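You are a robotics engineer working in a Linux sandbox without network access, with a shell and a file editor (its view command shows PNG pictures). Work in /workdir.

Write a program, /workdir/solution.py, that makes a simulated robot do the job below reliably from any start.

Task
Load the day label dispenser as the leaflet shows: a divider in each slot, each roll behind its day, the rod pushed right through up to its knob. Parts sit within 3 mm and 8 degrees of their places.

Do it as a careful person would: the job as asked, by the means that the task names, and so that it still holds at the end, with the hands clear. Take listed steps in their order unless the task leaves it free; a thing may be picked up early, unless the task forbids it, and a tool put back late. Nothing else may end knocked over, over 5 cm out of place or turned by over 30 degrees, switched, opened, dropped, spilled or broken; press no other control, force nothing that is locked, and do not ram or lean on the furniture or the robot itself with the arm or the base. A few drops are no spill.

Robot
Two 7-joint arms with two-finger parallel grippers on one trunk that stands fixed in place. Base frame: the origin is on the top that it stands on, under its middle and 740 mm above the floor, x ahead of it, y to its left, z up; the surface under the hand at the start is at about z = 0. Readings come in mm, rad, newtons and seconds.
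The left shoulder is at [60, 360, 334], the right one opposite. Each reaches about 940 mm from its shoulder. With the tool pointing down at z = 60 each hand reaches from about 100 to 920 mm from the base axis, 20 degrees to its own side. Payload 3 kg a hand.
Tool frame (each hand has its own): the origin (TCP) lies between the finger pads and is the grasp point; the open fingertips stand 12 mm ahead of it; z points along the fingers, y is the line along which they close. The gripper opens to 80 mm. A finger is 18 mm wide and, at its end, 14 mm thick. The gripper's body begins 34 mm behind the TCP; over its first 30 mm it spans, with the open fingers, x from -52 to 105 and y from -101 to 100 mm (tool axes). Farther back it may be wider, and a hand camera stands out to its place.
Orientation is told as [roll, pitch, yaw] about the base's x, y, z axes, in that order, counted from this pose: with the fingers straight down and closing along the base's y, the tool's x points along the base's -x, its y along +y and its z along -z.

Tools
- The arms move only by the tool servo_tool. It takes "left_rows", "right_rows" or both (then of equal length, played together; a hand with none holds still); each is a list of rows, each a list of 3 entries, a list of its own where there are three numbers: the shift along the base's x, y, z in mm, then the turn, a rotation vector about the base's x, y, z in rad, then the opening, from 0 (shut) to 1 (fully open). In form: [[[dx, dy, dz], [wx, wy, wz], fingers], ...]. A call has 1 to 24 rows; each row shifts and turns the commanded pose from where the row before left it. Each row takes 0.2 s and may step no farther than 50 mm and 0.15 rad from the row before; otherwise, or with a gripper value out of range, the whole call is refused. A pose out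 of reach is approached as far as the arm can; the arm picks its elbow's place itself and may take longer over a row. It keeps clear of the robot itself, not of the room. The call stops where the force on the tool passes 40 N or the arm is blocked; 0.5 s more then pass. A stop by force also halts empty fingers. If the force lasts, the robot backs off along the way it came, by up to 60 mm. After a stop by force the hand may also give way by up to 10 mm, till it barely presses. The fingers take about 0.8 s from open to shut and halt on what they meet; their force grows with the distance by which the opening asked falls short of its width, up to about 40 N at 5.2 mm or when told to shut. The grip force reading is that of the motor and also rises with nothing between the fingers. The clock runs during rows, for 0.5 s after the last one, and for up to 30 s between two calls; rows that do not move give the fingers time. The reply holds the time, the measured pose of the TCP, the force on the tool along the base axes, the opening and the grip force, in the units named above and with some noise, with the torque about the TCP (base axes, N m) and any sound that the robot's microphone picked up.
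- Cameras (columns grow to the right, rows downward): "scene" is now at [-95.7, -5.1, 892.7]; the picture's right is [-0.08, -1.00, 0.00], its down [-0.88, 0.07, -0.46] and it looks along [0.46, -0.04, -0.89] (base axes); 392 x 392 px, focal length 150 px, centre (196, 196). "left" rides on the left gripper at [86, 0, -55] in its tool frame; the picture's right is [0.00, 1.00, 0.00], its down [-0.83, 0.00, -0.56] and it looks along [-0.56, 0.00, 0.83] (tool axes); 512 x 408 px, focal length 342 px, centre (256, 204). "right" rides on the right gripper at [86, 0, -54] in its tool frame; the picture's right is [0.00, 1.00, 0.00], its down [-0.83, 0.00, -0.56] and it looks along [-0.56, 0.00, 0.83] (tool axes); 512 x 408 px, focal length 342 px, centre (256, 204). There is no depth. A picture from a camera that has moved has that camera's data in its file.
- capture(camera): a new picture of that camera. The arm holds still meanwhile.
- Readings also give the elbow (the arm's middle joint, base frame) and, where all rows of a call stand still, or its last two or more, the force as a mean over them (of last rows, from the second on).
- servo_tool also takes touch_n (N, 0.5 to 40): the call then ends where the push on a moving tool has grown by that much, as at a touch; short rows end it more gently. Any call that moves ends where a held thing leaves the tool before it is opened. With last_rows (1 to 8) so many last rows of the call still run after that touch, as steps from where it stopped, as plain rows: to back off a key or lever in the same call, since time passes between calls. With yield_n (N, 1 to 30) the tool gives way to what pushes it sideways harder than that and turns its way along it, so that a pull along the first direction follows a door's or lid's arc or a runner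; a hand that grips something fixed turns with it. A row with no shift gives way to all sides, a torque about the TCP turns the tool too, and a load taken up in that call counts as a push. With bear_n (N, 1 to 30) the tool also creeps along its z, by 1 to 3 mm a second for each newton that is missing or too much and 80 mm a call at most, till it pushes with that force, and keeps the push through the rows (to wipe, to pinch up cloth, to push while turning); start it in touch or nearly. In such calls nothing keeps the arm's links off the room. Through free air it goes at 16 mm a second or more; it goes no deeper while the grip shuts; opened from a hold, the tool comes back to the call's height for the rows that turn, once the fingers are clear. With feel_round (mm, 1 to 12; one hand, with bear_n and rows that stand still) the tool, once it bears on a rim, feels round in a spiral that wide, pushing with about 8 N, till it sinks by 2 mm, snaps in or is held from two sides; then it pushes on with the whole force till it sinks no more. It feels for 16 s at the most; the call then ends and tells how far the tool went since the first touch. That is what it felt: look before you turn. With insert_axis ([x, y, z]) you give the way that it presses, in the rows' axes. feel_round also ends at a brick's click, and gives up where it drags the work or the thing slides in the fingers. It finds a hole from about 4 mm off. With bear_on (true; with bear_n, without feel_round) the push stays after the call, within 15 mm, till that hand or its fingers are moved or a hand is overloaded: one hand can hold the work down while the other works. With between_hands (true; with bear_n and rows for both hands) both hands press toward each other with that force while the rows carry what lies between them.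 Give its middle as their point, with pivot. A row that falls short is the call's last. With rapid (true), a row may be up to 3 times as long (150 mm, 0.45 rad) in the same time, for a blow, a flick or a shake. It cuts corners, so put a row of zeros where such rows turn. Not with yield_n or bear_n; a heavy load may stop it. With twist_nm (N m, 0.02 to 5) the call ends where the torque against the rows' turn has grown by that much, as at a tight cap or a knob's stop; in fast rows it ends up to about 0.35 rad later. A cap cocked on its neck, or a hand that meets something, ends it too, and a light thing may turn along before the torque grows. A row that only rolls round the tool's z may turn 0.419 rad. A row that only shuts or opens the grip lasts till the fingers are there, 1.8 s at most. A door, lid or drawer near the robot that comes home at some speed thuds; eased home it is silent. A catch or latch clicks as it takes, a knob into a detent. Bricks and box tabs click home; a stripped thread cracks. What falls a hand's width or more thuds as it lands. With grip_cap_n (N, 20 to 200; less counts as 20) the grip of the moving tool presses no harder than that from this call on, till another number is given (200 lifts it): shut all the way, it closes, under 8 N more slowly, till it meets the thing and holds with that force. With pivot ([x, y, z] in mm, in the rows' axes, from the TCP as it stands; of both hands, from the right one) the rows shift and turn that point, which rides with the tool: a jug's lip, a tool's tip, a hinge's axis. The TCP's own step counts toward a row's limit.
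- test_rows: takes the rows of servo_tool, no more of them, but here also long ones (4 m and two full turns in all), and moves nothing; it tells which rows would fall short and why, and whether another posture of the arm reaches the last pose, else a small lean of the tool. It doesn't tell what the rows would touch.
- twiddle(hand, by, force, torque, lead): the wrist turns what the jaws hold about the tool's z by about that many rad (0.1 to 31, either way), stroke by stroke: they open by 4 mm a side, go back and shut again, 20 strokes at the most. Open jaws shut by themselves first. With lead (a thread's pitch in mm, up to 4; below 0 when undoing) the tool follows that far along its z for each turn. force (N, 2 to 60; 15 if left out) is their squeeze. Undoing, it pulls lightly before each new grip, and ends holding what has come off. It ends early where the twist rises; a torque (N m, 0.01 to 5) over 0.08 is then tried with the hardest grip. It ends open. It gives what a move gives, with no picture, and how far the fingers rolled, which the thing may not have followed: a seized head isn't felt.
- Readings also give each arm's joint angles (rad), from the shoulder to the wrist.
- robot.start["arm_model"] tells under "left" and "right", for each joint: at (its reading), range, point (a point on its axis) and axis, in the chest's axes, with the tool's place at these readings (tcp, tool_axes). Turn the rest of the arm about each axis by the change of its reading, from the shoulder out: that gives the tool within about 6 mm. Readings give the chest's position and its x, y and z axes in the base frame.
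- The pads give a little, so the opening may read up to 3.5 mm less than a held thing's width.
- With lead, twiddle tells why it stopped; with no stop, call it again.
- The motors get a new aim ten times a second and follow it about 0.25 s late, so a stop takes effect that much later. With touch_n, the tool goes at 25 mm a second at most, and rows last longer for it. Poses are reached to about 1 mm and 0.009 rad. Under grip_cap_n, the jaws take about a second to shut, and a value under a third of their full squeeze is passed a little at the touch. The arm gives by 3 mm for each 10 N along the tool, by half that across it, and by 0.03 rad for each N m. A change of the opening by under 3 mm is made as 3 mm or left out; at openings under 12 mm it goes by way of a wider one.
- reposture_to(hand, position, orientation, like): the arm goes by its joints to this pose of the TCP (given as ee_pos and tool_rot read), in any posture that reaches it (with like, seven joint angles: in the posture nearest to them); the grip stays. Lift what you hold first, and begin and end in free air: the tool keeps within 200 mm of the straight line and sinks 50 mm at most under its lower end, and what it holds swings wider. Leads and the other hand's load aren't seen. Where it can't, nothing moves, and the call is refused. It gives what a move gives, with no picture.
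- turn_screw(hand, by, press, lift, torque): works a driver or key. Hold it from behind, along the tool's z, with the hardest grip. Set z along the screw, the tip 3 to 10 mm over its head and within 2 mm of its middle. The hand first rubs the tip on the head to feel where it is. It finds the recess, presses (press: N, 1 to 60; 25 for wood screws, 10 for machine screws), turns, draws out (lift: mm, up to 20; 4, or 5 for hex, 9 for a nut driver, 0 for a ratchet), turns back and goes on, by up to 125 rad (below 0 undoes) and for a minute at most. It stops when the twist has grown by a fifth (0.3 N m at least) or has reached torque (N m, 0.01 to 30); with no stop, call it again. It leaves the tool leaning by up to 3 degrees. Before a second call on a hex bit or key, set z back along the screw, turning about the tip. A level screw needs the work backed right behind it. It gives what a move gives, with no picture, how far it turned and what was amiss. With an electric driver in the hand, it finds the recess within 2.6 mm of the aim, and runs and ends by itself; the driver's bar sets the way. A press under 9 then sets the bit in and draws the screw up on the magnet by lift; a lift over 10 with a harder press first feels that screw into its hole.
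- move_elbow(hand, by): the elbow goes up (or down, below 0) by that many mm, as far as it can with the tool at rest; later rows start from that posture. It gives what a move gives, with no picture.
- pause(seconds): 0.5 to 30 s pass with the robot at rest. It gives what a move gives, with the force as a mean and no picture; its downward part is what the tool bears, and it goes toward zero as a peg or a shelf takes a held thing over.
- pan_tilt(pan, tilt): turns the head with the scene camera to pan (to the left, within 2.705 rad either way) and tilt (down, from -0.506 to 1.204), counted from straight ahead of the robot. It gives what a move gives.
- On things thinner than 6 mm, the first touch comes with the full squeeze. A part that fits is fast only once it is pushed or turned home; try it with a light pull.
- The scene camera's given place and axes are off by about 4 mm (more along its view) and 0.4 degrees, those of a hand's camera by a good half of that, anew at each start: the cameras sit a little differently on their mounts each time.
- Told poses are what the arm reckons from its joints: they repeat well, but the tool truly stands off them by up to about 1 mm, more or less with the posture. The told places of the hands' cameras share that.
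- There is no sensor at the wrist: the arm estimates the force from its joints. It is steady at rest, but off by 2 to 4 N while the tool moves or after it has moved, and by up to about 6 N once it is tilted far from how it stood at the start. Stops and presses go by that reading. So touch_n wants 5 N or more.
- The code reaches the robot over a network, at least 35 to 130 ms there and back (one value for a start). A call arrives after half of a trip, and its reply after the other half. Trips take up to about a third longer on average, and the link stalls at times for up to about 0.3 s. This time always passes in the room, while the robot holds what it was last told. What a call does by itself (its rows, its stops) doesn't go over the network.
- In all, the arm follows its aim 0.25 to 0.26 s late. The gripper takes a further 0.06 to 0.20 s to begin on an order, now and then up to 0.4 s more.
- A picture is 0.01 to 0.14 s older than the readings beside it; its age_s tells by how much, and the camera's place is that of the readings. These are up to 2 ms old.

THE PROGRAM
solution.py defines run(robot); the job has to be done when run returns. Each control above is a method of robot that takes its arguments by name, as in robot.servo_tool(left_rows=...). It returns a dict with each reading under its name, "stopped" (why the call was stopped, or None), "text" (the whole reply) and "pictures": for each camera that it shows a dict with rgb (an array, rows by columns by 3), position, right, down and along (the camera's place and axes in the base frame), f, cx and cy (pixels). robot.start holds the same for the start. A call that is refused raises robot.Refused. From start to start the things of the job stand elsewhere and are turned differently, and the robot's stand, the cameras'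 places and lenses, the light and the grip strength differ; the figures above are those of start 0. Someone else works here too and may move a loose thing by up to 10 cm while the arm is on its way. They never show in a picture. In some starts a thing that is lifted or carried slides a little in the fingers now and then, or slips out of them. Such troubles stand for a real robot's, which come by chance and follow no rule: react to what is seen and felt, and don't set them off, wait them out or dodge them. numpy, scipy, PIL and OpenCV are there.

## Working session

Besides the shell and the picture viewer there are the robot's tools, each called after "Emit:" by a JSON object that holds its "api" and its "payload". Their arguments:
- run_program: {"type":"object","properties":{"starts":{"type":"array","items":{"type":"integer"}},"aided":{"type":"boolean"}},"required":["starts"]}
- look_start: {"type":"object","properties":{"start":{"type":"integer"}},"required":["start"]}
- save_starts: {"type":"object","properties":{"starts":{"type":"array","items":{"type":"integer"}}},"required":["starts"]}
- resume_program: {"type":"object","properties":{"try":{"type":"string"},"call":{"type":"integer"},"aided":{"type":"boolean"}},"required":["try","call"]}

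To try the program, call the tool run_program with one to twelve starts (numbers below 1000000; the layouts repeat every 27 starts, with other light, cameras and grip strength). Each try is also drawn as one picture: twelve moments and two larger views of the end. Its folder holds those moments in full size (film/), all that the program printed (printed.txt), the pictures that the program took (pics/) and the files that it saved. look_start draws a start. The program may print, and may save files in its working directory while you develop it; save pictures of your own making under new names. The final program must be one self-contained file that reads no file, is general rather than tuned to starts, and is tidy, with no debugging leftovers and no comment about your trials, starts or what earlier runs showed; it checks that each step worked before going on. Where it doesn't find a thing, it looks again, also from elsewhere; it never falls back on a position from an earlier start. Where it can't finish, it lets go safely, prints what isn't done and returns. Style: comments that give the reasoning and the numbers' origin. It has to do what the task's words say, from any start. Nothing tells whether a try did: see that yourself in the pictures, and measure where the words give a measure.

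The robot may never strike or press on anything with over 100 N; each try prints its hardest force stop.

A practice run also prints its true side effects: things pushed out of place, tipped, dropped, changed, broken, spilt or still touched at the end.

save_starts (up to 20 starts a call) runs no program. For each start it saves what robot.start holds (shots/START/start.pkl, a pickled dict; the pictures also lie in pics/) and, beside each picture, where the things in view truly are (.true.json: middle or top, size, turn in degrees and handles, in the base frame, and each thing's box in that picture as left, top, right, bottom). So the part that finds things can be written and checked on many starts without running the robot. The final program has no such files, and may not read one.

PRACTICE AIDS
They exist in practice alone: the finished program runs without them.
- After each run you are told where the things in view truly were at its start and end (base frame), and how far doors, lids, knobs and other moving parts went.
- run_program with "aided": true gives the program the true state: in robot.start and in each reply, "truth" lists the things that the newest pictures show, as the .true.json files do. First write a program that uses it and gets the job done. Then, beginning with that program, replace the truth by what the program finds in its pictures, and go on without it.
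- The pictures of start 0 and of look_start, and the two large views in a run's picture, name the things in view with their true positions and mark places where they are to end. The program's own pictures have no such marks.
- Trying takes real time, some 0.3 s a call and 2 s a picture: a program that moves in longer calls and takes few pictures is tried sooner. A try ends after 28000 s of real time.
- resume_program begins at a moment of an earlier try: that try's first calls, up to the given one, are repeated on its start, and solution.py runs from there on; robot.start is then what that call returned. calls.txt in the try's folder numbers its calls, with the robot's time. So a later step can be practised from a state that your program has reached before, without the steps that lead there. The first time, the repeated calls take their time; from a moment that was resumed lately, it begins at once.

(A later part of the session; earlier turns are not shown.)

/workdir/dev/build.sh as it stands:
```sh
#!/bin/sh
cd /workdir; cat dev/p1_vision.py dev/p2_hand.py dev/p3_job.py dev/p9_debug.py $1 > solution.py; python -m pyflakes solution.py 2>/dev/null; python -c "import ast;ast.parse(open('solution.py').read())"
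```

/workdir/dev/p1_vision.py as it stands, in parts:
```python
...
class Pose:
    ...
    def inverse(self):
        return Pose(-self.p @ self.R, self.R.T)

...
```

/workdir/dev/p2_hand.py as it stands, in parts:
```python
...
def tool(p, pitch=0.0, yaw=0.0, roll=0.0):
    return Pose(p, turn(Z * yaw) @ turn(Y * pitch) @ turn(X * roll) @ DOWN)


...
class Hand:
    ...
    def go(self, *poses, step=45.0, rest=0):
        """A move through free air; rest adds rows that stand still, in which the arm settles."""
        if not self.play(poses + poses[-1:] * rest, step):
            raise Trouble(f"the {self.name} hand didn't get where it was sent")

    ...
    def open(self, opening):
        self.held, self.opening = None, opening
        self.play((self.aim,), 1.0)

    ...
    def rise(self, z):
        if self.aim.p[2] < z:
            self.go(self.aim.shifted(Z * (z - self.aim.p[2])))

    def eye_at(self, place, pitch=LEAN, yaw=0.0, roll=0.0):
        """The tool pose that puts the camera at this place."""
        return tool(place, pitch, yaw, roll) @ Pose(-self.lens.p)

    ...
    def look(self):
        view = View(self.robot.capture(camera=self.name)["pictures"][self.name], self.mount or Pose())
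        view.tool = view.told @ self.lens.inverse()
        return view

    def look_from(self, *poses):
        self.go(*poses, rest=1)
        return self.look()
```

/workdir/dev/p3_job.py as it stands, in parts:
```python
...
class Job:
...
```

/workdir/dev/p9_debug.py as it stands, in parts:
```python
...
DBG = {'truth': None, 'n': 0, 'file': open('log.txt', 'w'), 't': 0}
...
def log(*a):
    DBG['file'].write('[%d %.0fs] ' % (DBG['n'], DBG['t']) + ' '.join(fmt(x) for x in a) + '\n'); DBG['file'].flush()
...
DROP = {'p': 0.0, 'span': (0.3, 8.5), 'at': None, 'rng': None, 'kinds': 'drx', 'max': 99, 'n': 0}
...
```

```bash
cd /workdir; python - <<'E'
import re,glob,numpy as np
for f in sorted(glob.glob('runs/00[4-9]*/printed.txt')):
    last=None;out=[]
    for l in open(f):
        m=re.match(r'\s+(shut|out|up|over|low|front|started|half)\s+(\w+) rel \[(.*?)\].* w ([\d.]+) g ([\d.]+) t ([\d.]+)',l)
        if not m: continue
        d=np.linalg.norm([float(x) for x in m[3].split()]); t=float(m[6])
        if m[1]=='shut': t0=t
        elif last is not None and abs(d-last)>3.5 and d<200 and last<40: out.append('%s %s %.0f->%.0f at+%.1fs g%s'%(m[2],m[1],last,d,t-t0,m[5]))
        last=d
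    print(f,out)
E
grep -h "divider in" runs/01[2-5]*/log.txt | awk '{printf "%s/%s ", $6,$7}'; echo; grep -h "held <" runs/01[2-5]*/log.txt | sed 's/<\[/ /; s/\]/ /g' | awk '$6>4||$6<-2||$4>3||$4<-3{print}'; grep -h "left the tool" runs/015*/log.txt | cut -c1-20; grep -rh "left the tool" runs/008*/printed.txt | head -1
```

```text
runs/004_start0/printed.txt []
runs/005_start26/printed.txt []
runs/006_start26/printed.txt []
runs/007_start26/printed.txt ['divider out 21->32 at+1.2s g0.0']
runs/008_start1/printed.txt []
runs/008_start10/printed.txt ['monday up 24->90 at+1.3s g18.7', 'sunday over 26->33 at+3.9s g23.5']
runs/008_start2/printed.txt []
runs/008_start3/printed.txt ['saturday over 26->151 at+2.8s g34.7', 'rod over 25->83 at+5.7s g34.9']
runs/008_start4/printed.txt []
runs/008_start7/printed.txt []
runs/009_start0/printed.txt []
0/1.94 0/1.94 0/1.98 0/26.93 1/2.20 0/25.34 1/2.03 0/1.74 0/1.63 0/1.70 0/2.07 0/2.13 0/2.51 0/2.46 0/1.52 0/1.98 0/2.17 0/2.09 0/2.64 0/2.40 0/1.76 0/26.85 1/1.86 0/2.11 0/2.39 0/2.44 0/2.51 0/2.12 0/2.32 0/2.03 0/27.07 1/2.68 0/1.96 0/2.26 0/1.65 0/1.39 0/2.29 0/2.36 0/2.65 0/2.28 0/27.41 1/2.49 0/1.66 0/1.62 0/2.03 0/2.01 0/1.92 0/2.03 0/2.15 0/2.00 0/2.37 
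[150 186s]    ! ['st
   ! left ['stopped in row 4 (left hand): the held thing left the tool; '] [0.7, -1.3, 1.8]
```

```bash
cd /workdir/dev; python - <<'E'
s=open('p2_hand.py').read()
s=s.replace('''        self.go(*poses, rest=1)
        return self.look()''','''        self.go(*poses, rest=1)
        view = self.look()
        if np.linalg.norm(view.tool.p - self.aim.p) > 2:  # more than the arm's lag: the count of rows is off
            self.aim = view.tool
        return view''')
open('p2_hand.py','w').write(s)
E
cat > e_drop.py <<'E'
OFF = 9
DROP.update(p=0.85, span=(1.2, 5.2))
def attempt(self, name, step, *a):
    DROP['kinds'] = 'd' if self.right.mount.p[0] > 0.3 else 'r'
    if name == 'rod' or DROP['kinds'] == 'd' and 'roll' in name: return
    try: step(*a)
    except Slipped:
        hand = DROP['hand']; hand.rise(200)
        key = 'roll divider' if 'divider' in name else name.split()[0].lower()
        v = hand.look_from(hand.eye_at((300, hand.aim.p[1], 430), 0.45))
        c = [t for t in DBG['truth'] if t['name'].startswith(key) and tuple(t['centre']) not in SEEN and (key != 'roll divider' or t['centre'][2] not in (36, 37) or t['tilt'])]
        for t in c:
            SEEN.add(tuple(t['centre']))
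            log('FELL', name, t['centre'], 'D', self.dispenser.inverse()(t['centre']).round(), t['yaw'], t['tilt'], t['foot_top_z'])
            for s in (-45, 45):
                try: hand.look_from(hand.eye_at((max(t['centre'][0], 215), t['centre'][1] + s, 235)))
                except Trouble: pass
        if not c: log('FELL', name, 'home or unseen')
    except Trouble as t:
        log('TROUBLE', name, t)
        for hand in (self.left, self.right):
            if hand.held is not None: hand.open(hand.width + 12)
            hand.rise(200)
SEEN = set()
Job.attempt = attempt
E
./build.sh dev/e_drop.py
```

```text
(no output)
```

Emit:
{"api": "run_program", "payload": {"starts": [1,2,4,5,0,8], "aided": true}}

```text
start 1: the program ran to its end; ended at 171 s after 159 calls; force stops 0; side effects: none; picture: runs/016_start1/film.png
truly, at the start (base frame, mm): day label dispenser middle [333.0, -83.0, 33.0], turned -99.0 degrees; monday label roll middle [357.0, 198.0, 31.0], turned -90.0 degrees; tuesday label roll middle [232.0, 186.0, 31.0], turned -90.0 degrees; wednesday label roll middle [232.0, 302.0, 31.0], turned -90.0 degrees; thursday label roll middle [357.0, 136.0, 31.0], turned -90.0 degrees; friday label roll middle [232.0, 244.0, 31.0], turned -90.0 degrees; saturday label roll middle [357.0, 260.0, 31.0], turned -90.0 degrees; sunday label roll middle [232.0, 128.0, 31.0], turned -90.0 degrees; roll divider middle [232.0, -295.0, 36.0], turned -90.0 degrees; roll divider middle [232.0, -345.0, 36.0], turned -90.0 degrees; roll divider middle [232.0, -395.0, 36.0], turned -90.0 degrees; roll divider middle [347.0, -295.0, 36.0], turned -90.0 degrees; roll divider middle [347.0, -345.0, 36.0], turned -90.0 degrees; roll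 divider middle [347.0, -395.0, 36.0], turned -90.0 degrees; dispenser rod middle [327.0, -470.0, 18.0], turned -180.0 degrees; day label leaflet middle [597.0, -90.0, 133.0], turned -90.0 degrees
truly, at the end (base frame, mm): day label dispenser middle [333.0, -83.0, 33.0], turned -99.0 degrees; monday label roll middle [357.0, 198.0, 31.0], turned -90.0 degrees; tuesday label roll middle [232.0, 186.0, 31.0], turned -90.0 degrees; wednesday label roll middle [232.0, 302.0, 31.0], turned -90.0 degrees; thursday label roll middle [357.0, 136.0, 31.0], turned -90.0 degrees; friday label roll middle [232.0, 244.0, 31.0], turned -90.0 degrees; saturday label roll middle [357.0, 260.0, 31.0], turned -90.0 degrees; sunday label roll middle [232.0, 128.0, 31.0], turned -90.0 degrees; roll divider middle [239.0, -306.0, 18.0], turned -75.0 degrees; roll divider middle [400.0, -219.0, 2.0], turned 9.0 degrees; roll divider middle [350.0, -288.0, 18.0], turned -88.0 degrees; roll divider middle [356.0, -110.0, 29.0], turned 171.0 degrees; dispenser rod middle [327.0, -470.0, 18.0], turned -180.0 degrees; black divider tray middle [327.0, -395.0, 10.0], turned -90.0 degrees; white roll tray middle [327.0, 215.0, 6.0], turned -90.0 degrees

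start 2: the program ran to its end; ended at 182 s after 157 calls; force stops 0; side effects: none; picture: runs/016_start2/film.png
truly, at the start (base frame, mm): day label dispenser middle [304.0, -99.0, 33.0], turned -94.0 degrees; monday label roll middle [357.0, 198.0, 31.0], turned -90.0 degrees; tuesday label roll middle [232.0, 186.0, 31.0], turned -90.0 degrees; wednesday label roll middle [232.0, 302.0, 31.0], turned -90.0 degrees; thursday label roll middle [357.0, 136.0, 31.0], turned -90.0 degrees; friday label roll middle [232.0, 244.0, 31.0], turned -90.0 degrees; saturday label roll middle [357.0, 260.0, 31.0], turned -90.0 degrees; sunday label roll middle [232.0, 128.0, 31.0], turned -90.0 degrees; roll divider middle [232.0, -295.0, 36.0], turned -90.0 degrees; roll divider middle [232.0, -345.0, 36.0], turned -90.0 degrees; roll divider middle [232.0, -395.0, 36.0], turned -90.0 degrees; roll divider middle [347.0, -345.0, 36.0], turned -90.0 degrees; roll divider middle [347.0, -395.0, 36.0], turned -90.0 degrees; dispenser rod middle [327.0, -470.0, 18.0], turned 180.0 degrees; day label leaflet middle [597.0, -90.0, 133.0], turned -90.0 degrees; black divider tray middle [327.0, -395.0, 10.0], turned -90.0 degrees
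truly, at the end (base frame, mm): day label dispenser middle [304.0, -99.0, 33.0], turned -94.0 degrees; monday label roll middle [357.0, 198.0, 31.0], turned -90.0 degrees; tuesday label roll middle [232.0, 186.0, 31.0], turned -90.0 degrees; wednesday label roll middle [232.0, 302.0, 31.0], turned -90.0 degrees; thursday label roll middle [357.0, 136.0, 31.0], turned -90.0 degrees; friday label roll middle [232.0, 244.0, 31.0], turned -90.0 degrees; saturday label roll middle [357.0, 260.0, 31.0], turned -90.0 degrees; sunday label roll middle [232.0, 128.0, 31.0], turned -90.0 degrees; roll divider middle [244.0, -264.0, 15.0], turned 90.0 degrees; roll divider middle [232.0, -396.0, 36.0], turned -90.0 degrees; roll divider middle [313.0, -78.0, 32.0], turned 102.0 degrees; dispenser rod middle [327.0, -471.0, 18.0], turned -180.0 degrees; black divider tray middle [327.0, -396.0, 10.0], turned -90.0 degrees; white roll tray middle [327.0, 215.0, 6.0], turned -90.0 degrees

start 4: the program ran to its end; ended at 139 s after 115 calls; force stops 0; side effects: none; picture: runs/016_start4/film.png
truly, at the start (base frame, mm): day label dispenser middle [342.0, -101.0, 33.0], turned -95.0 degrees; monday label roll middle [357.0, 198.0, 31.0], turned -90.0 degrees; tuesday label roll middle [232.0, 186.0, 31.0], turned -90.0 degrees; wednesday label roll middle [232.0, 302.0, 31.0], turned -90.0 degrees; thursday label roll middle [357.0, 136.0, 31.0], turned -90.0 degrees; friday label roll middle [232.0, 244.0, 31.0], turned -90.0 degrees; saturday label roll middle [357.0, 260.0, 31.0], turned -90.0 degrees; sunday label roll middle [232.0, 128.0, 31.0], turned -90.0 degrees; roll divider middle [232.0, -295.0, 36.0], turned -90.0 degrees; roll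 divider middle [232.0, -345.0, 36.0], turned -90.0 degrees; roll divider middle [347.0, -295.0, 36.0], turned -90.0 degrees; roll divider middle [347.0, -345.0, 36.0], turned -90.0 degrees; roll divider middle [347.0, -395.0, 36.0], turned -90.0 degrees; dispenser rod middle [327.0, -470.0, 18.0], turned 180.0 degrees; day label leaflet middle [597.0, -90.0, 133.0], turned -90.0 degrees; white roll tray middle [327.0, 215.0, 6.0], turned -90.0 degrees
truly, at the end (base frame, mm): day label dispenser middle [342.0, -101.0, 33.0], turned -95.0 degrees; monday label roll middle [357.0, 198.0, 31.0], turned -90.0 degrees; tuesday label roll middle [232.0, 186.0, 31.0], turned -90.0 degrees; wednesday label roll middle [232.0, 302.0, 31.0], turned -90.0 degrees; thursday label roll middle [357.0, 136.0, 31.0], turned -90.0 degrees; friday label roll middle [232.0, 244.0, 31.0], turned -90.0 degrees; saturday label roll middle [357.0, 260.0, 31.0], turned -90.0 degrees; sunday label roll middle [232.0, 128.0, 31.0], turned -90.0 degrees; roll divider middle [264.0, -309.0, 15.0], turned 0.0 degrees; roll divider middle [232.0, -395.0, 36.0], turned -90.0 degrees; roll divider middle [171.0, -114.0, 2.0], turned 17.0 degrees; dispenser rod middle [327.0, -470.0, 18.0], turned 180.0 degrees; black divider tray middle [327.0, -396.0, 10.0], turned -90.0 degrees; white roll tray middle [327.0, 215.0, 6.0], turned -90.0 degrees

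start 5: the program ran to its end; ended at 297 s after 255 calls; force stops 0; side effects: none; picture: runs/016_start5/film.png
truly, at the start (base frame, mm): day label dispenser middle [321.0, -80.0, 33.0], turned -94.0 degrees; monday label roll middle [357.0, 198.0, 31.0], turned -90.0 degrees; tuesday label roll middle [232.0, 186.0, 31.0], turned -90.0 degrees; wednesday label roll middle [232.0, 302.0, 31.0], turned -90.0 degrees; thursday label roll middle [357.0, 136.0, 31.0], turned -90.0 degrees; friday label roll middle [232.0, 244.0, 31.0], turned -90.0 degrees; saturday label roll middle [357.0, 260.0, 31.0], turned -90.0 degrees; sunday label roll middle [232.0, 128.0, 31.0], turned -90.0 degrees; roll divider middle [232.0, -295.0, 36.0], turned -90.0 degrees; roll divider middle [232.0, -345.0, 36.0], turned -90.0 degrees; roll divider middle [232.0, -395.0, 36.0], turned -90.0 degrees; roll divider middle [347.0, -295.0, 36.0], turned -90.0 degrees; roll divider middle [347.0, -345.0, 36.0], turned -90.0 degrees; roll divider middle [347.0, -395.0, 36.0], turned -90.0 degrees; dispenser rod middle [323.0, -432.0, 13.0], turned -177.0 degrees; day label leaflet middle [597.0, -90.0, 133.0], turned -90.0 degrees
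truly, at the end (base frame, mm): day label dispenser middle [321.0, -80.0, 33.0], turned -94.0 degrees; monday label roll middle [336.0, 19.0, 45.0], turned -94.0 degrees; tuesday label roll middle [336.0, -15.0, 45.0], turned -94.0 degrees; wednesday label roll middle [234.0, 289.0, 31.0], turned -87.0 degrees; thursday label roll middle [331.0, -79.0, 45.0], turned -92.0 degrees; friday label roll middle [232.0, 242.0, 31.0], turned -83.0 degrees; saturday label roll middle [343.0, 64.0, 36.0], turned -92.0 degrees; sunday label roll middle [218.0, -175.0, 13.0], turned 128.0 degrees; roll divider middle [329.0, -97.0, 37.0], turned -94.0 degrees; roll divider middle [326.0, -129.0, 37.0], turned -93.0 degrees; roll divider middle [325.0, -162.0, 37.0], turned -93.0 degrees; roll divider middle [335.0, 2.0, 37.0], turned -93.0 degrees; roll divider middle [332.0, -30.0, 37.0], turned -94.0 degrees; roll divider middle [330.0, -63.0, 37.0], turned -93.0 degrees; dispenser rod middle [323.0, -431.0, 13.0], turned -177.0 degrees; black divider tray middle [327.0, -395.0, 10.0], turned -90.0 degrees

start 0: the program ran to its end; ended at 330 s after 260 calls; force stops 0; side effects: none; picture: runs/016_start0/film.png
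truly, at the start (base frame, mm): day label dispenser middle [375.0, -80.0, 33.0], turned -88.0 degrees; monday label roll middle [351.0, 199.0, 31.0], turned -90.0 degrees; tuesday label roll middle [226.0, 187.0, 31.0], turned -90.0 degrees; wednesday label roll middle [225.0, 303.0, 31.0], turned -90.0 degrees; thursday label roll middle [351.0, 137.0, 31.0], turned -90.0 degrees; friday label roll middle [226.0, 245.0, 31.0], turned -90.0 degrees; saturday label roll middle [351.0, 261.0, 31.0], turned -90.0 degrees; sunday label roll middle [226.0, 129.0, 31.0], turned -90.0 degrees; roll divider middle [232.0, -345.0, 36.0], turned -90.0 degrees; roll divider middle [232.0, -395.0, 36.0], turned -90.0 degrees; roll divider middle [347.0, -395.0, 36.0], turned -90.0 degrees; dispenser rod middle [327.0, -470.0, 18.0], turned 180.0 degrees; day label leaflet middle [597.0, -90.0, 133.0], turned -90.0 degrees; black divider tray middle [327.0, -395.0, 10.0], turned -90.0 degrees; white roll tray middle [321.0, 216.0, 6.0], turned -90.0 degrees
truly, at the end (base frame, mm): day label dispenser middle [374.0, -80.0, 33.0], turned -88.0 degrees; monday label roll middle [349.0, 200.0, 31.0], turned -89.0 degrees; tuesday label roll middle [383.0, -14.0, 45.0], turned -88.0 degrees; wednesday label roll middle [383.0, -47.0, 45.0], turned -90.0 degrees; thursday label roll middle [385.0, -80.0, 45.0], turned -91.0 degrees; friday label roll middle [226.0, 245.0, 31.0], turned -89.0 degrees; saturday label roll middle [349.0, 263.0, 31.0], turned -89.0 degrees; sunday label roll middle [226.0, 129.0, 31.0], turned -90.0 degrees; dispenser rod middle [327.0, -471.0, 18.0], turned -180.0 degrees; black divider tray middle [327.0, -396.0, 10.0], turned -90.0 degrees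; white roll tray middle [321.0, 216.0, 6.0], turned -90.0 degrees

start 8: the program ran to its end; ended at 286 s after 241 calls; force stops 0; side effects: none; picture: runs/016_start8/film.png
truly, at the start (base frame, mm): day label dispenser middle [306.0, -88.0, 33.0], turned -105.0 degrees; monday label roll middle [357.0, 198.0, 31.0], turned -90.0 degrees; tuesday label roll middle [232.0, 186.0, 31.0], turned -90.0 degrees; wednesday label roll middle [232.0, 302.0, 31.0], turned -90.0 degrees; thursday label roll middle [357.0, 136.0, 31.0], turned -90.0 degrees; friday label roll middle [232.0, 244.0, 31.0], turned -90.0 degrees; saturday label roll middle [357.0, 260.0, 31.0], turned -90.0 degrees; sunday label roll middle [232.0, 128.0, 31.0], turned -90.0 degrees; roll divider middle [232.0, -295.0, 36.0], turned -90.0 degrees; roll divider middle [232.0, -345.0, 36.0], turned -90.0 degrees; roll divider middle [232.0, -395.0, 36.0], turned -90.0 degrees; roll divider middle [347.0, -295.0, 36.0], turned -90.0 degrees; roll divider middle [347.0, -345.0, 36.0], turned -90.0 degrees; roll divider middle [347.0, -395.0, 36.0], turned -90.0 degrees; dispenser rod middle [243.0, -493.0, 17.0], turned -11.0 degrees; day label leaflet middle [597.0, -90.0, 133.0], turned -90.0 degrees
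truly, at the end (base frame, mm): day label dispenser middle [306.0, -88.0, 33.0], turned -105.0 degrees; monday label roll middle [213.0, 46.0, 13.0], turned -59.0 degrees; tuesday label roll middle [232.0, 168.0, 31.0], turned -99.0 degrees; wednesday label roll middle [324.0, -58.0, 45.0], turned -105.0 degrees; thursday label roll middle [357.0, 134.0, 31.0], turned -86.0 degrees; friday label roll middle [307.0, -122.0, 45.0], turned -105.0 degrees; saturday label roll middle [297.0, -155.0, 45.0], turned -105.0 degrees; sunday label roll middle [232.0, 128.0, 31.0], turned -90.0 degrees; roll divider middle [336.0, -10.0, 37.0], turned -105.0 degrees; dispenser rod middle [243.0, -493.0, 17.0], turned -11.0 degrees; black divider tray middle [327.0, -395.0, 10.0], turned -90.0 degrees; white roll tray middle [327.0, 215.0, 6.0], turned -90.0 degrees
```

```bash
cd /workdir; ls; ls dev; cat dev/build.sh; wc -l dev/*.py; cat dev/p1_vision.py
```

```text
dev
pics
runs
shots
solution.py
start0
aided.py
base.py
build.sh
chk.py
dbg.py
e_drop.py
e_grip.py
fell.py
m1.py
m2.py
m3.py
m4.py
mont.py
p1_vision.py
p2_hand.py
p3_job.py
p9_debug.py
pk.py
show.py
t1.py
t10.py
t11.py
t12.py
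t2.py
t3.py
t4.py
t5.py
t6.py
t7.py
t8.py
t9.py
vis.py
#!/bin/sh
cd /workdir; cat dev/p1_vision.py dev/p2_hand.py dev/p3_job.py dev/p9_debug.py $1 > solution.py; python -m pyflakes solution.py 2>/dev/null; python -c "import ast;ast.parse(open('solution.py').read())"
  126 dev/aided.py
   36 dev/base.py
   14 dev/chk.py
   26 dev/dbg.py
   25 dev/e_drop.py
   11 dev/e_grip.py
   15 dev/fell.py
   24 dev/m1.py
   50 dev/m2.py
   24 dev/m3.py
   13 dev/m4.py
   13 dev/mont.py
  408 dev/p1_vision.py
  132 dev/p2_hand.py
  367 dev/p3_job.py
   79 dev/p9_debug.py
   13 dev/pk.py
    6 dev/show.py
   12 dev/t1.py
   20 dev/t10.py
    9 dev/t11.py
   17 dev/t12.py
    7 dev/t2.py
    9 dev/t3.py
   22 dev/t4.py
   20 dev/t5.py
   13 dev/t6.py
    9 dev/t7.py
   33 dev/t8.py
   34 dev/t9.py
   48 dev/vis.py
 1635 total
import cv2
import numpy as np
from scipy.optimize import least_squares
from scipy.spatial import ConvexHull
from scipy.spatial.transform import Rotation

# ---------------------------------------------------------------- the parts
# Lengths are in mm and were measured in calibrated hand-camera pictures.
# Dispenser frame: origin on the counter under the middle of the rod's line,
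# X to the back, Y toward Monday, Z up. Dividers and rolls have their origin in
# their hole and y along it; the rod has its origin at its tip, y toward it.
DAYS = ("Monday", "Tuesday", "Wednesday", "Thursday", "Friday", "Saturday", "Sunday")
COLOURS = np.array([(30, 70, 170), (215, 185, 25), (175, 35, 35), (100, 60, 40),
                    (35, 115, 50), (205, 100, 25)], float)  # Monday to Saturday; Sunday is black
PITCH = 33.0                                      # from one day's bay to the next
LABEL_HALF = 15.1                                 # half the width of a day's patch on the front
LABEL_EDGES = ((-60.34, 12.76), (-41.79, 29.60))  # (X, Z) of its lower and upper edge
SLOT_RIM = 31.0                                   # height of the slots' mouths
DIVIDER_SEAT = 46.0                               # height of a seated divider's hole
DIVIDER_FOOT = 41.0                               # from its hole down to its lower edge
DIVIDER_HALF = 33.0                               # half its width; the slot is 1.3 longer than the divider
ROLL_SEAT = 45.0                                  # height of a seated roll's axis
ROLL_RADIUS, ROLL_HALF = 26.5, 13.0
WALL = 121.0                                      # |Y| of the end walls' outer faces
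HOLE = 45.5                                       # height of the rod's holes in them
SHAFT, SHAFT_RADIUS = 256.0, 4.5                  # from the rod's tip to its knob
KNOB, KNOB_RADIUS = 26.0, 12.0
TRAY = 4.0                                        # a tray's floor over the counter

X, Y, Z = np.eye(3)


def unit(v):
    return v / np.maximum(np.linalg.norm(v, axis=-1, keepdims=True), 1e-9)


def turn(vector):
    return Rotation.from_rotvec(vector).as_matrix()


class Pose:
    """A place and three axes (the columns of R)."""

    def __init__(self, p=(0, 0, 0), R=np.eye(3)):
        self.p, self.R = np.array(p, float), np.array(R, float)

    def __call__(self, points):
        return np.asarray(points, float) @ self.R.T + self.p

    def __matmul__(self, other):
        return Pose(self(other.p), self.R @ other.R)

    def inverse(self):
        return Pose(-self.p @ self.R, self.R.T)

    def shifted(self, by):
        return Pose(self.p + by, self.R)

    def nudged(self, six):
        """Shifted and turned in its own axes."""
        return self @ Pose(six[:3], turn(six[3:6]))

    @property
    def yaw(self):
        return np.arctan2(-self.R[0, 1], self.R[1, 1])


def upright(p, yaw):
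    return Pose(p, turn(Z * yaw))


# A shape tells, for an eye at a given place in the part's frame, the convex
# pieces whose outlines show. Each comes with the way (in RGB) in which the
# picture changes from outside to inside, or with None where that isn't known.
LIGHTER = unit(np.ones(3))
TINTS = unit(COLOURS - COLOURS.mean(1, keepdims=True))


def ring(radius, count=32):
    angles = np.arange(count) * 2 * np.pi / count
    return radius * np.c_[np.cos(angles), np.sin(angles)]


def prism(outline, y0, y1):
    return np.array([(x, y, z) for y in (y0, y1) for x, z in outline])


def label_shape(eye):
    return [(prism(LABEL_EDGES, (3 - k) * PITCH - LABEL_HALF, (3 - k) * PITCH + LABEL_HALF), TINTS[k])
            for k in range(6)]


# A 66 x 26 foot with square corners that tapers to an arc of radius 23 round the hole; 3 thick.
DIVIDER = prism(np.r_[ring(23.0)[:17], [(s * DIVIDER_HALF, z) for s in (-1, 1) for z in (-15, -DIVIDER_FOOT)]],
                -1.5, 1.5)


def divider_shape(eye):
    return [(DIVIDER, LIGHTER)]


def roll_shape(day):
    def shape(eye):
        # The colour ends 1.5 short of a side, at a white margin, unless the coloured side itself shows.
        ends = [s * (ROLL_HALF if s * eye[1] > 2 * ROLL_HALF else ROLL_HALF - 1.5) for s in (-1, 1)]
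        return [(prism(ring(ROLL_RADIUS), *ends), TINTS[day] if day < 6 else -LIGHTER)]
    return shape


ROD_KNOB = prism(ring(KNOB_RADIUS, 16), -SHAFT - KNOB, -SHAFT)
ROD_SHAFT = np.r_[prism(ring(SHAFT_RADIUS, 16), -SHAFT, -5), prism(ring(1.5, 8), -5, 0)]


def rod_shape(eye):
    return [(ROD_KNOB, TINTS[2]), (ROD_SHAFT, None)]  # the steel mirrors whatever is around it

# A finger's dark pad, with its rounded tip, in the tool's frame when the gripper is fully open.
PAD = [(-9.3, -5.2), (9.3, -5.2)] + [(x + 4.2 * np.sign(x + 1e-6), z + 7) for x, z in ring(5.0, 24)[:13]]
PADS = [prism(PAD, s * 40.4, s * 49.1) for s in (-1, 1)]


# ---------------------------------------------------------------- seeing
FINGER_ROW = 280  # the fingers hide picture rows beyond this one


class View:
    """A hand camera's picture, with its colour cast and exposure taken out."""

    def __init__(self, picture, mount=Pose()):
        u, _, v = np.linalg.svd(np.array([picture[k] for k in ("right", "down", "along")]).T)
        self.told = Pose(picture["position"], u @ v)
        self.camera = self.told @ mount
        self.f, self.centre = picture["f"], np.array([picture["cx"], picture["cy"]]) - 0.5
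        rgb = cv2.GaussianBlur(picture["rgb"].astype(np.float32), (0, 0), 0.7)
        self.size = np.array(rgb.shape[1::-1])
        pixels = rgb[::4, ::4].reshape(-1, 3) + 1
        grey = pixels.mean(1)
        # Counter and trays are grey and fill most of any picture.
        cast = np.median((pixels / grey[:, None])[(grey > np.percentile(grey, 30)) & (grey < 245)], axis=0)
        self.rgb = (rgb / cast * 200 / np.percentile(grey, 95)).astype(np.float32)
        self.grey = self.rgb.mean(2)
        self.tint = self.rgb - self.grey[:, :, None]
        self.strength = np.linalg.norm(self.tint, axis=2)

    def project(self, points):
        q = self.camera.inverse()(points)
        return self.centre + self.f * q[..., :2] / np.maximum(q[..., 2:], 1.0)

    def at_height(self, pixels, z):
        """Where the sight lines through these pixels pass the height z."""
        camera, pixels = self.camera, np.asarray(pixels, float)
        rays = np.concatenate([(pixels - self.centre) / self.f, np.ones_like(pixels[..., :1])], -1) @ camera.R.T
        return camera.p + rays * (z - camera.p[2]) / np.minimum(rays[..., 2:], -0.05)

    def shows(self, pixels, margin=4, rows=FINGER_ROW):
        return ((pixels > margin) & (pixels < np.minimum(self.size - 1 - margin, (np.inf, rows)))).all(-1)

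    def sample(self, pixels):
        pixels = np.asarray(pixels, np.float32)
        return cv2.remap(self.rgb, pixels[..., 0], pixels[..., 1], cv2.INTER_LINEAR, borderMode=cv2.BORDER_REPLICATE)

    def steps(self, pixels, inward, ways, reach):
        """Offset and height of the clearest colour step across each outline point."""
        s = np.arange(-reach - 1, reach + 1.01, 0.5)
        line = pixels[:, None] + s[:, None] * inward[:, None]
        along = inward[:, None, ::-1] * (1, -1)
        profile = sum(self.sample(line + side * along) for side in (-1, 0, 1)) / 3
        change = profile[:, 2:] - profile[:, :-2]
        rise = np.where(ways.any(1)[:, None], (change * ways[:, None]).sum(2), np.linalg.norm(change, axis=2))
        peaks = rise[:, 1:-1] * ((rise[:, 1:-1] >= rise[:, :-2]) & (rise[:, 1:-1] >= rise[:, 2:]))
        k = np.argmax(peaks / (1 + (s[2:-2] / reach) ** 2), axis=1)  # of two like steps the nearer is meant
        a, b, c = (rise[np.arange(len(k)), k + d] for d in (0, 1, 2))
        offset = s[2:-2][k] + 0.5 * np.clip(0.5 * (a - c) / np.minimum(a - 2 * b + c, -1e-6), -1, 1)
        return offset, peaks[np.arange(len(k)), k]

    def outline(self, shape, pose, rows=FINGER_ROW):
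        """Points every 3 pixels on the shape's outline: in the part, in the picture, inward, and their colour way."""
        found = []
        for corners, way in shape(pose.inverse()(self.camera.p)):
            depth = self.camera.inverse()(pose(corners))[:, 2]
            if depth.min() < 10:
                continue
            pixels = self.project(pose(corners))
            a = ConvexHull(pixels, qhull_options="QJ").vertices
            b = np.roll(a, -1)
            length = np.linalg.norm(pixels[b] - pixels[a], axis=1)
            ends = np.cumsum(length)
            marks = np.arange(1.5, ends[-1], max(3.0, ends[-1] / 600))
            side = np.searchsorted(ends, marks)
            a, b, t = a[side], b[side], 1 - (ends[side] - marks) / length[side]
            t = t * depth[a] / (t * depth[a] + (1 - t) * depth[b])  # even steps in the picture, not in the part
            points = corners[a] + t[:, None] * (corners[b] - corners[a])
            inward = unit(pixels[b] - pixels[a])[:, ::-1] * (-1, 1)
            ways = np.tile(np.zeros(3) if way is None else way, (len(t), 1))
            found.append(np.c_[points, self.project(pose(points)), inward, ways])
        found = np.concatenate(found + [np.zeros((0, 10))])
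        return np.split(found[self.shows(found[:, 3:5], rows=rows)], (3, 5, 7), axis=1)


def grid(*spans):
    """All combinations of values; each span is (largest value either way, step)."""
    axes = [np.arange(-reach, reach + 1e-9, step) for reach, step in spans]
    return np.stack(np.meshgrid(*axes), -1).reshape(-1, len(spans))


def search(view, shape, pose, shifts, rows=FINGER_ROW):
    """The pose, moved by that one of the shifts (in its own axes) at which the shape's outline shows best."""
    points, _, inward, ways = view.outline(shape, pose, rows)
    if not len(points):
        return pose
    pixels = view.project(pose(points + shifts[:, None]))
    rise = ((view.sample(pixels + 2 * inward) - view.sample(pixels - 2 * inward)) * ways).sum(2)
    # The root keeps a short, bright stretch from outweighing a long, faint one.
    return pose @ Pose(shifts[np.sqrt(np.maximum(rise, 0)).mean(1).argmax()])


def fit(views, shape, pose, spread, reaches=(6, 4, 2, 2), rows=FINGER_ROW):
    """Moves a shape until its outline lies on the edges in the pictures.

    spread tells how far it may be off (mm and rad in its own axes; 0 holds it),
    reaches how many pixels away edges are sought in each round.
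    Gives the pose and the share of the outline that lies on an edge.
    """
    spread = np.array(spread, float)
    free, x, share = spread > 0, np.zeros(6), 0.0

    def misses(values, seen):
        x[free] = values * spread[free]
        now = pose.nudged(x)
        return np.concatenate([((view.project(now(points)) - pixels) * inward).sum(1)
                               for view, points, pixels, inward in seen] + [0.5 * values])

    for reach in reaches:
        seen, total = [], 0
        for view in views:
            points, pixels, inward, ways = view.outline(shape, pose.nudged(x), rows)
            total += len(points)
            if len(points):
                offset, height = view.steps(pixels, inward, ways, reach)
                clear = height > 4  # twice the grain of a noisy camera
                seen.append((view, points[clear], (pixels + offset[:, None] * inward)[clear], inward[clear]))
        if sum(len(points) for _, points, _, _ in seen) < 15:
            return pose, 0.0
        result = least_squares(misses, x[free] / spread[free], args=(seen,), loss="soft_l1", f_scale=0.5, max_nfev=12)
        share = np.sum(np.abs(misses(result.x, seen)[:-free.sum()]) < 1.0) / total
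    return pose.nudged(x), share


def find_mount(view, lens):
    """How the camera sits against its told place, from where the open fingers show; None if they don't.

    lens is the told camera in the tool's frame. The camera's tilt can't be told from
    a shift here, but at 0.003 rad it is worth 0.3 mm at the distances that matter.
    """
    def shape(eye):
        return [(lens.inverse()(pad), -LIGHTER) for pad in PADS]

    pose = search(view, shape, view.told, grid((7.5, 0.75), (7.5, 0.75), (13.5, 1.5)), np.inf)
    pose, share = fit([view], shape, pose, (3, 3, 5, 0, 0, 0.005), (3, 2, 2), np.inf)
    return pose.inverse() @ view.told if share > 0.6 else None


def blobs(view, mask, z, areas, gap=0.0):
    """Outlines (pixels) of the patches of a mask whose area, if they lie at height z, is within areas (mm^2).

    Gaps of up to gap mm within a patch are bridged.
    """
    mask = mask[:FINGER_ROW].astype(np.uint8)
    width = int(gap * view.f / (view.camera.p[2] - z)) | 1
    mask = cv2.morphologyEx(mask, cv2.MORPH_CLOSE, cv2.getStructuringElement(cv2.MORPH_ELLIPSE, (width, width)))
    found = []
    for contour in cv2.findContours(mask, cv2.RETR_LIST, cv2.CHAIN_APPROX_SIMPLE)[0]:
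        if cv2.contourArea(contour, oriented=True) > 0:  # a hole's outline runs the other way round
            continue
        hull = cv2.convexHull(contour)[:, 0].astype(float)
        if len(hull) > 2 and areas[0] < cv2.contourArea(view.at_height(hull, z)[:, :2].astype(np.float32)) < areas[1]:
            found.append(hull)
    return found


def day_of(view, hull):
    """The day whose colour a blob has. Hue decides, as it stays the same where a colour blurs into white or grey."""
    inside = cv2.fillConvexPoly(np.zeros(view.grey.shape, np.uint8), hull.astype(np.int32), 1) > 0
    strength = np.percentile(view.strength[inside], 70)  # the rest may be print, margins or core
    day = int(np.argmax(TINTS @ np.median(view.tint[inside & (view.strength >= strength)], axis=0)))
    if strength < 16:
        return 6
    return (5 if strength > 70 else 3) if day in (3, 5) else day  # brown is a weak orange: 40 against 120


def day_blobs(view, day, z, areas, gap):
    """The blobs of a day's colour. How far a colour bleeds hangs on the camera, so several cuts are tried."""
    if day == 6:
        masks = [(view.grey < level) & (view.strength < 20) for level in (50, 75, 110)]
    else:
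        hue = np.isin((view.tint @ TINTS.T).argmax(2), (3, 5) if day in (3, 5) else day)
        masks = [hue & (view.strength > level) for level in (16, 32, 56)]
    return [hull for mask in masks for hull in blobs(view, mask, z, areas, gap) if day_of(view, hull) == day]


def middle(hull):
    return np.array(cv2.minAreaRect(hull.astype(np.float32))[0])


def match_blob(view, hull, shape, pose, spread):
    """Moves a shape until it spans a blob in each of 24 directions. Gives the pose and the mean miss in mm."""
    directions, spread = ring(1.0, 24), np.array(spread, float)
    free, x = spread > 0, np.zeros(6)
    span = (hull @ directions.T).max(0) + 0.5
    corners = shape(pose.inverse()(view.camera.p))[0][0]

    def misses(values):
        x[free] = values * spread[free]
        return np.r_[(view.project(pose.nudged(x)(corners)) @ directions.T).max(0) - span, 0.3 * values]

    result = least_squares(misses, np.zeros(free.sum()), loss="soft_l1", max_nfev=25)
    miss = np.abs(misses(result.x)[:24]).mean() * np.linalg.norm(pose.p - view.camera.p) / view.f
    return pose.nudged(x), miss


def find_dispenser(view):
    """The dispenser's pose from the row of day patches on its front, or None."""
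    x, z = np.mean(LABEL_EDGES, axis=0)
    patches = [(day, view.at_height(middle(hull), z)) for day in range(6)
               for hull in day_blobs(view, day, z, (200, 1100), gap=0)]  # one is 30 x 25
    best, best_share = None, 0.6
    for day, a in patches:
        for other, b in patches:
            if 2 <= other - day <= 3 and abs(np.linalg.norm(a - b) - (other - day) * PITCH) < 6:
                R = turn(Z * np.arctan2(b[0] - a[0], a[1] - b[1]))
                guess = Pose(a - R @ (x, (3 - day) * PITCH, z), R)
                if best is None or np.linalg.norm(guess.p - best.p) > 8:
                    pose, share = fit([view], label_shape, guess, (5, 5, 5, 0, 0, 0.1))
                    if share > best_share and abs(pose.p[2]) < 15:
                        best, best_share = pose, share
    return best


FLAT = turn(X * np.pi / 2)  # lays a divider or roll on its side


def best_match(view, hull, shape, heights):
    """The standing or lying pose that explains a blob best, and its miss in mm."""
    matches = []
    standing, lying = heights
    for yaw in np.arange(4) * np.pi / 4:
        guess = upright(view.at_height(middle(hull), standing), yaw)
        matches.append(match_blob(view, hull, shape, guess, (30, 30, 0, 0, 0, 1)))
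    for yaw in np.arange(4) * np.pi / 2:
        guess = Pose(view.at_height(middle(hull), lying), turn(Z * yaw) @ FLAT)
        matches.append(match_blob(view, hull, shape, guess, (30, 0, 30, 0, 1, 0)))
    return min(matches, key=lambda match: match[1])


def find_rolls(view, day):
    """Poses that the day's roll may have, each with its miss in mm."""
    return [best_match(view, hull, roll_shape(day), (TRAY + ROLL_RADIUS, TRAY + ROLL_HALF))
            for hull in day_blobs(view, day, 35, (600, 3800), gap=7)]


def find_dividers(view):
    """Poses of what may be dividers, light against a dark ground, each with its miss in mm."""
    return [best_match(view, hull, divider_shape, (TRAY + DIVIDER_FOOT, TRAY + 1.5))
            for level in (85, 110, 140)  # their tray shows at 40 to 75, their shaded side at 100 or more
            for hull in blobs(view, view.grey > level, 45, (100, 4500))]


def best_shaft(views, starts, ends):
    """Of the lines from starts to ends, the index of the one that shows both edges of the shaft best, and how well."""
    starts, ends = np.broadcast_arrays(starts, ends)
    points = starts[:, None] + np.linspace(0.03, 0.95, 30)[:, None] * (ends - starts)[:, None]
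    score = 0
    for view in views:
        side = unit(np.cross((ends - starts)[:, None], points - view.camera.p))
        steps = []
        for sign in (-1, 1):
            outer, inner = (view.project(points + sign * side * (SHAFT_RADIUS + d)) for d in (1.5, -1.5))
            steps.append(np.abs(view.sample(outer) - view.sample(inner)).mean(2) * view.shows(outer))
        # The root keeps a short, bright stretch from outweighing a long, faint one.
        score = score + np.sqrt(np.minimum(*steps)).mean(1) / len(views)
    return score.argmax(), score.max()


def rod_pose(knob_end, tip):
    along = unit(tip - knob_end)
    across = unit(np.cross(along, Z))
    return Pose(knob_end + SHAFT * along, np.c_[across, along, np.cross(across, along)])


def rod_from_knob(views, knob, yaws, tilts):
    """The rod's pose among the given directions from the knob's middle, and how well its shaft shows."""
    yaw, tilt = (a.ravel() for a in np.meshgrid(yaws, tilts))
    along = np.c_[-np.sin(yaw) * np.cos(tilt), np.cos(yaw) * np.cos(tilt), np.sin(tilt)]
    starts, ends = knob + along * KNOB / 2, knob + along * (KNOB / 2 + SHAFT)
    best, score = best_shaft(views, starts, ends)
    return rod_pose(starts[best], ends[best]), score


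def find_knobs(view):
    return [middle(hull) for hull in day_blobs(view, 2, 18, (300, 1300), gap=3)]  # one is 24 x 26


def meeting_point(views, pixels):
    """The point nearest to the sight lines through one pixel of each view."""
    eyes = [view.camera.p for view in views]
    rays = [unit(view.at_height(pixel, 0) - eye) for view, pixel, eye in zip(views, pixels, eyes)]
    across = [np.eye(3) - np.outer(ray, ray) for ray in rays]
    return np.linalg.solve(sum(across), sum(a @ eye for a, eye in zip(across, eyes)))
```

```bash
cd /workdir; cat dev/p2_hand.py
```

```text
# ---------------------------------------------------------------- moving
DOWN = np.diag([-1.0, 1.0, -1.0])  # the tool's axes with the fingers straight down
OPEN = 80.0
LEAN = 0.55  # leaning out this far, a hand reaches close to its shoulder and its camera looks straight down


class Trouble(Exception):
    """A step went wrong; it is worth looking again and starting the step over."""


class Slipped(Trouble):
    pass


def tool(p, pitch=0.0, yaw=0.0, roll=0.0):
    return Pose(p, turn(Z * yaw) @ turn(Y * pitch) @ turn(X * roll) @ DOWN)


def spin_between(a, b):
    return Rotation.from_matrix(b.R @ a.R.T).as_rotvec()


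class Hand:
    def __init__(self, robot, name, readings):
        self.robot, self.name, self.readings = robot, name, readings
        self.side = 1 if name == "left" else -1
        self.shoulder = np.array([60.0, 360.0 * self.side, 334.0])
        self.aim, self.opening = self.pose, OPEN
        view = View(robot.start["pictures"][name])
        self.lens = self.pose.inverse() @ view.told
        self.mount = find_mount(view, self.lens)
        self.held, self.held_width = None, 0.0            # the held part's pose in the tool's frame

    @property
    def pose(self):
        rotation = Rotation.from_euler("xyz", self.readings[self.name + "_tool_rot"]).as_matrix()
        return Pose(self.readings[self.name + "_ee_pos"], rotation @ DOWN)

    @property
    def width(self):
        return self.readings[self.name + "_gripper_width"]

    def rows(self, poses):
        return {self.name + "_rows": [[(b.p - a.p).tolist(), spin_between(a, b).tolist(), self.opening / OPEN]
                                      for a, b in zip([self.aim] + list(poses), poses)]}

    def reaches(self, *poses):
        return "every row is in reach" in self.robot.test_rows(**self.rows(poses))["text"]

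    def play(self, poses, step, **limits):
        """Moves through the poses in rows of at most step mm. Tells whether it got to the last."""
        path = []
        for a, b in zip((self.aim,) + poses, poses):
            spin = spin_between(a, b)
            count = int(max(np.linalg.norm(b.p - a.p) / step, np.linalg.norm(spin) / 0.14)) + 1
            path += [Pose(a.p + t * (b.p - a.p), turn(t * spin) @ a.R) for t in np.arange(1, count + 1) / count]
        for first in range(0, len(path), 24):
            part = path[first:first + 24]
            self.readings.update(self.robot.servo_tool(**self.rows(part), **limits))
            stopped = self.readings["stopped"] or ""
            # A row that is out of reach ends the call without a word, so the pose has to tell.
            arrived = (not stopped and np.linalg.norm(self.pose.p - part[-1].p) < 5
                       and np.linalg.norm(spin_between(self.pose, part[-1])) < 0.06)
            self.aim = part[-1] if arrived else self.pose
            if self.held is not None and ("left the tool" in stopped or self.width < self.held_width / 2):
                self.held = None
                raise Slipped("the part slipped out of the fingers")
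            if not arrived:
                return False
        return True

    def go(self, *poses, step=45.0, rest=0):
        """A move through free air; rest adds rows that stand still, in which the arm settles."""
        if not self.play(poses + poses[-1:] * rest, step):
            raise Trouble(f"the {self.name} hand didn't get where it was sent")

    def feel(self, pose, force=10.0, slack=2.0):
        """Moves gently until it touches. Gives the distance that is left.

        The force reading jumps by some newtons as the arm starts and stops,
        so a touch counts only once a second try gets no farther.
        """
        left = np.inf
        for _ in range(5):
            arrived = self.play((pose,), 5.0, touch_n=force)
            before, left = left, np.linalg.norm(self.pose.p - pose.p)
            if arrived or left < slack or before - left < 1.0:
                break
        return left

    def open(self, opening):
        self.held, self.opening = None, opening
        self.play((self.aim,), 1.0)

    def grasp(self, part, thickness):
        """Shuts the fingers on a part and checks by their opening that they have it."""
        self.open(0.0)
        if not max(thickness - 3.5, 1.2) < self.width < thickness + 2:  # the pads give by up to 3.5
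            return False
        self.held, self.held_width = self.pose.inverse() @ part, self.width
        return True

    def holding_at(self, part):
        """The tool pose that puts the held part at this pose."""
        return part @ self.held.inverse()

    def rise(self, z):
        if self.aim.p[2] < z:
            self.go(self.aim.shifted(Z * (z - self.aim.p[2])))

    def eye_at(self, place, pitch=LEAN, yaw=0.0, roll=0.0):
        """The tool pose that puts the camera at this place."""
        return tool(place, pitch, yaw, roll) @ Pose(-self.lens.p)

    def eye_on(self, target, distance, pitch=LEAN, yaw=0.0, roll=0.0):
        """The tool pose from which the target shows in the middle of what the fingers leave free."""
        sight = tool(target, pitch, yaw, roll).R @ self.lens.R @ unit(np.array([0, -0.15, 1]))
        return self.eye_at(target - distance * sight, pitch, yaw, roll)

    def look(self):
        view = View(self.robot.capture(camera=self.name)["pictures"][self.name], self.mount or Pose())
        view.tool = view.told @ self.lens.inverse()
        return view

    def look_from(self, *poses):
        self.go(*poses, rest=1)
        view = self.look()
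        if np.linalg.norm(view.tool.p - self.aim.p) > 2:  # more than the arm's lag: the count of rows is off
            self.aim = view.tool
        return view
```

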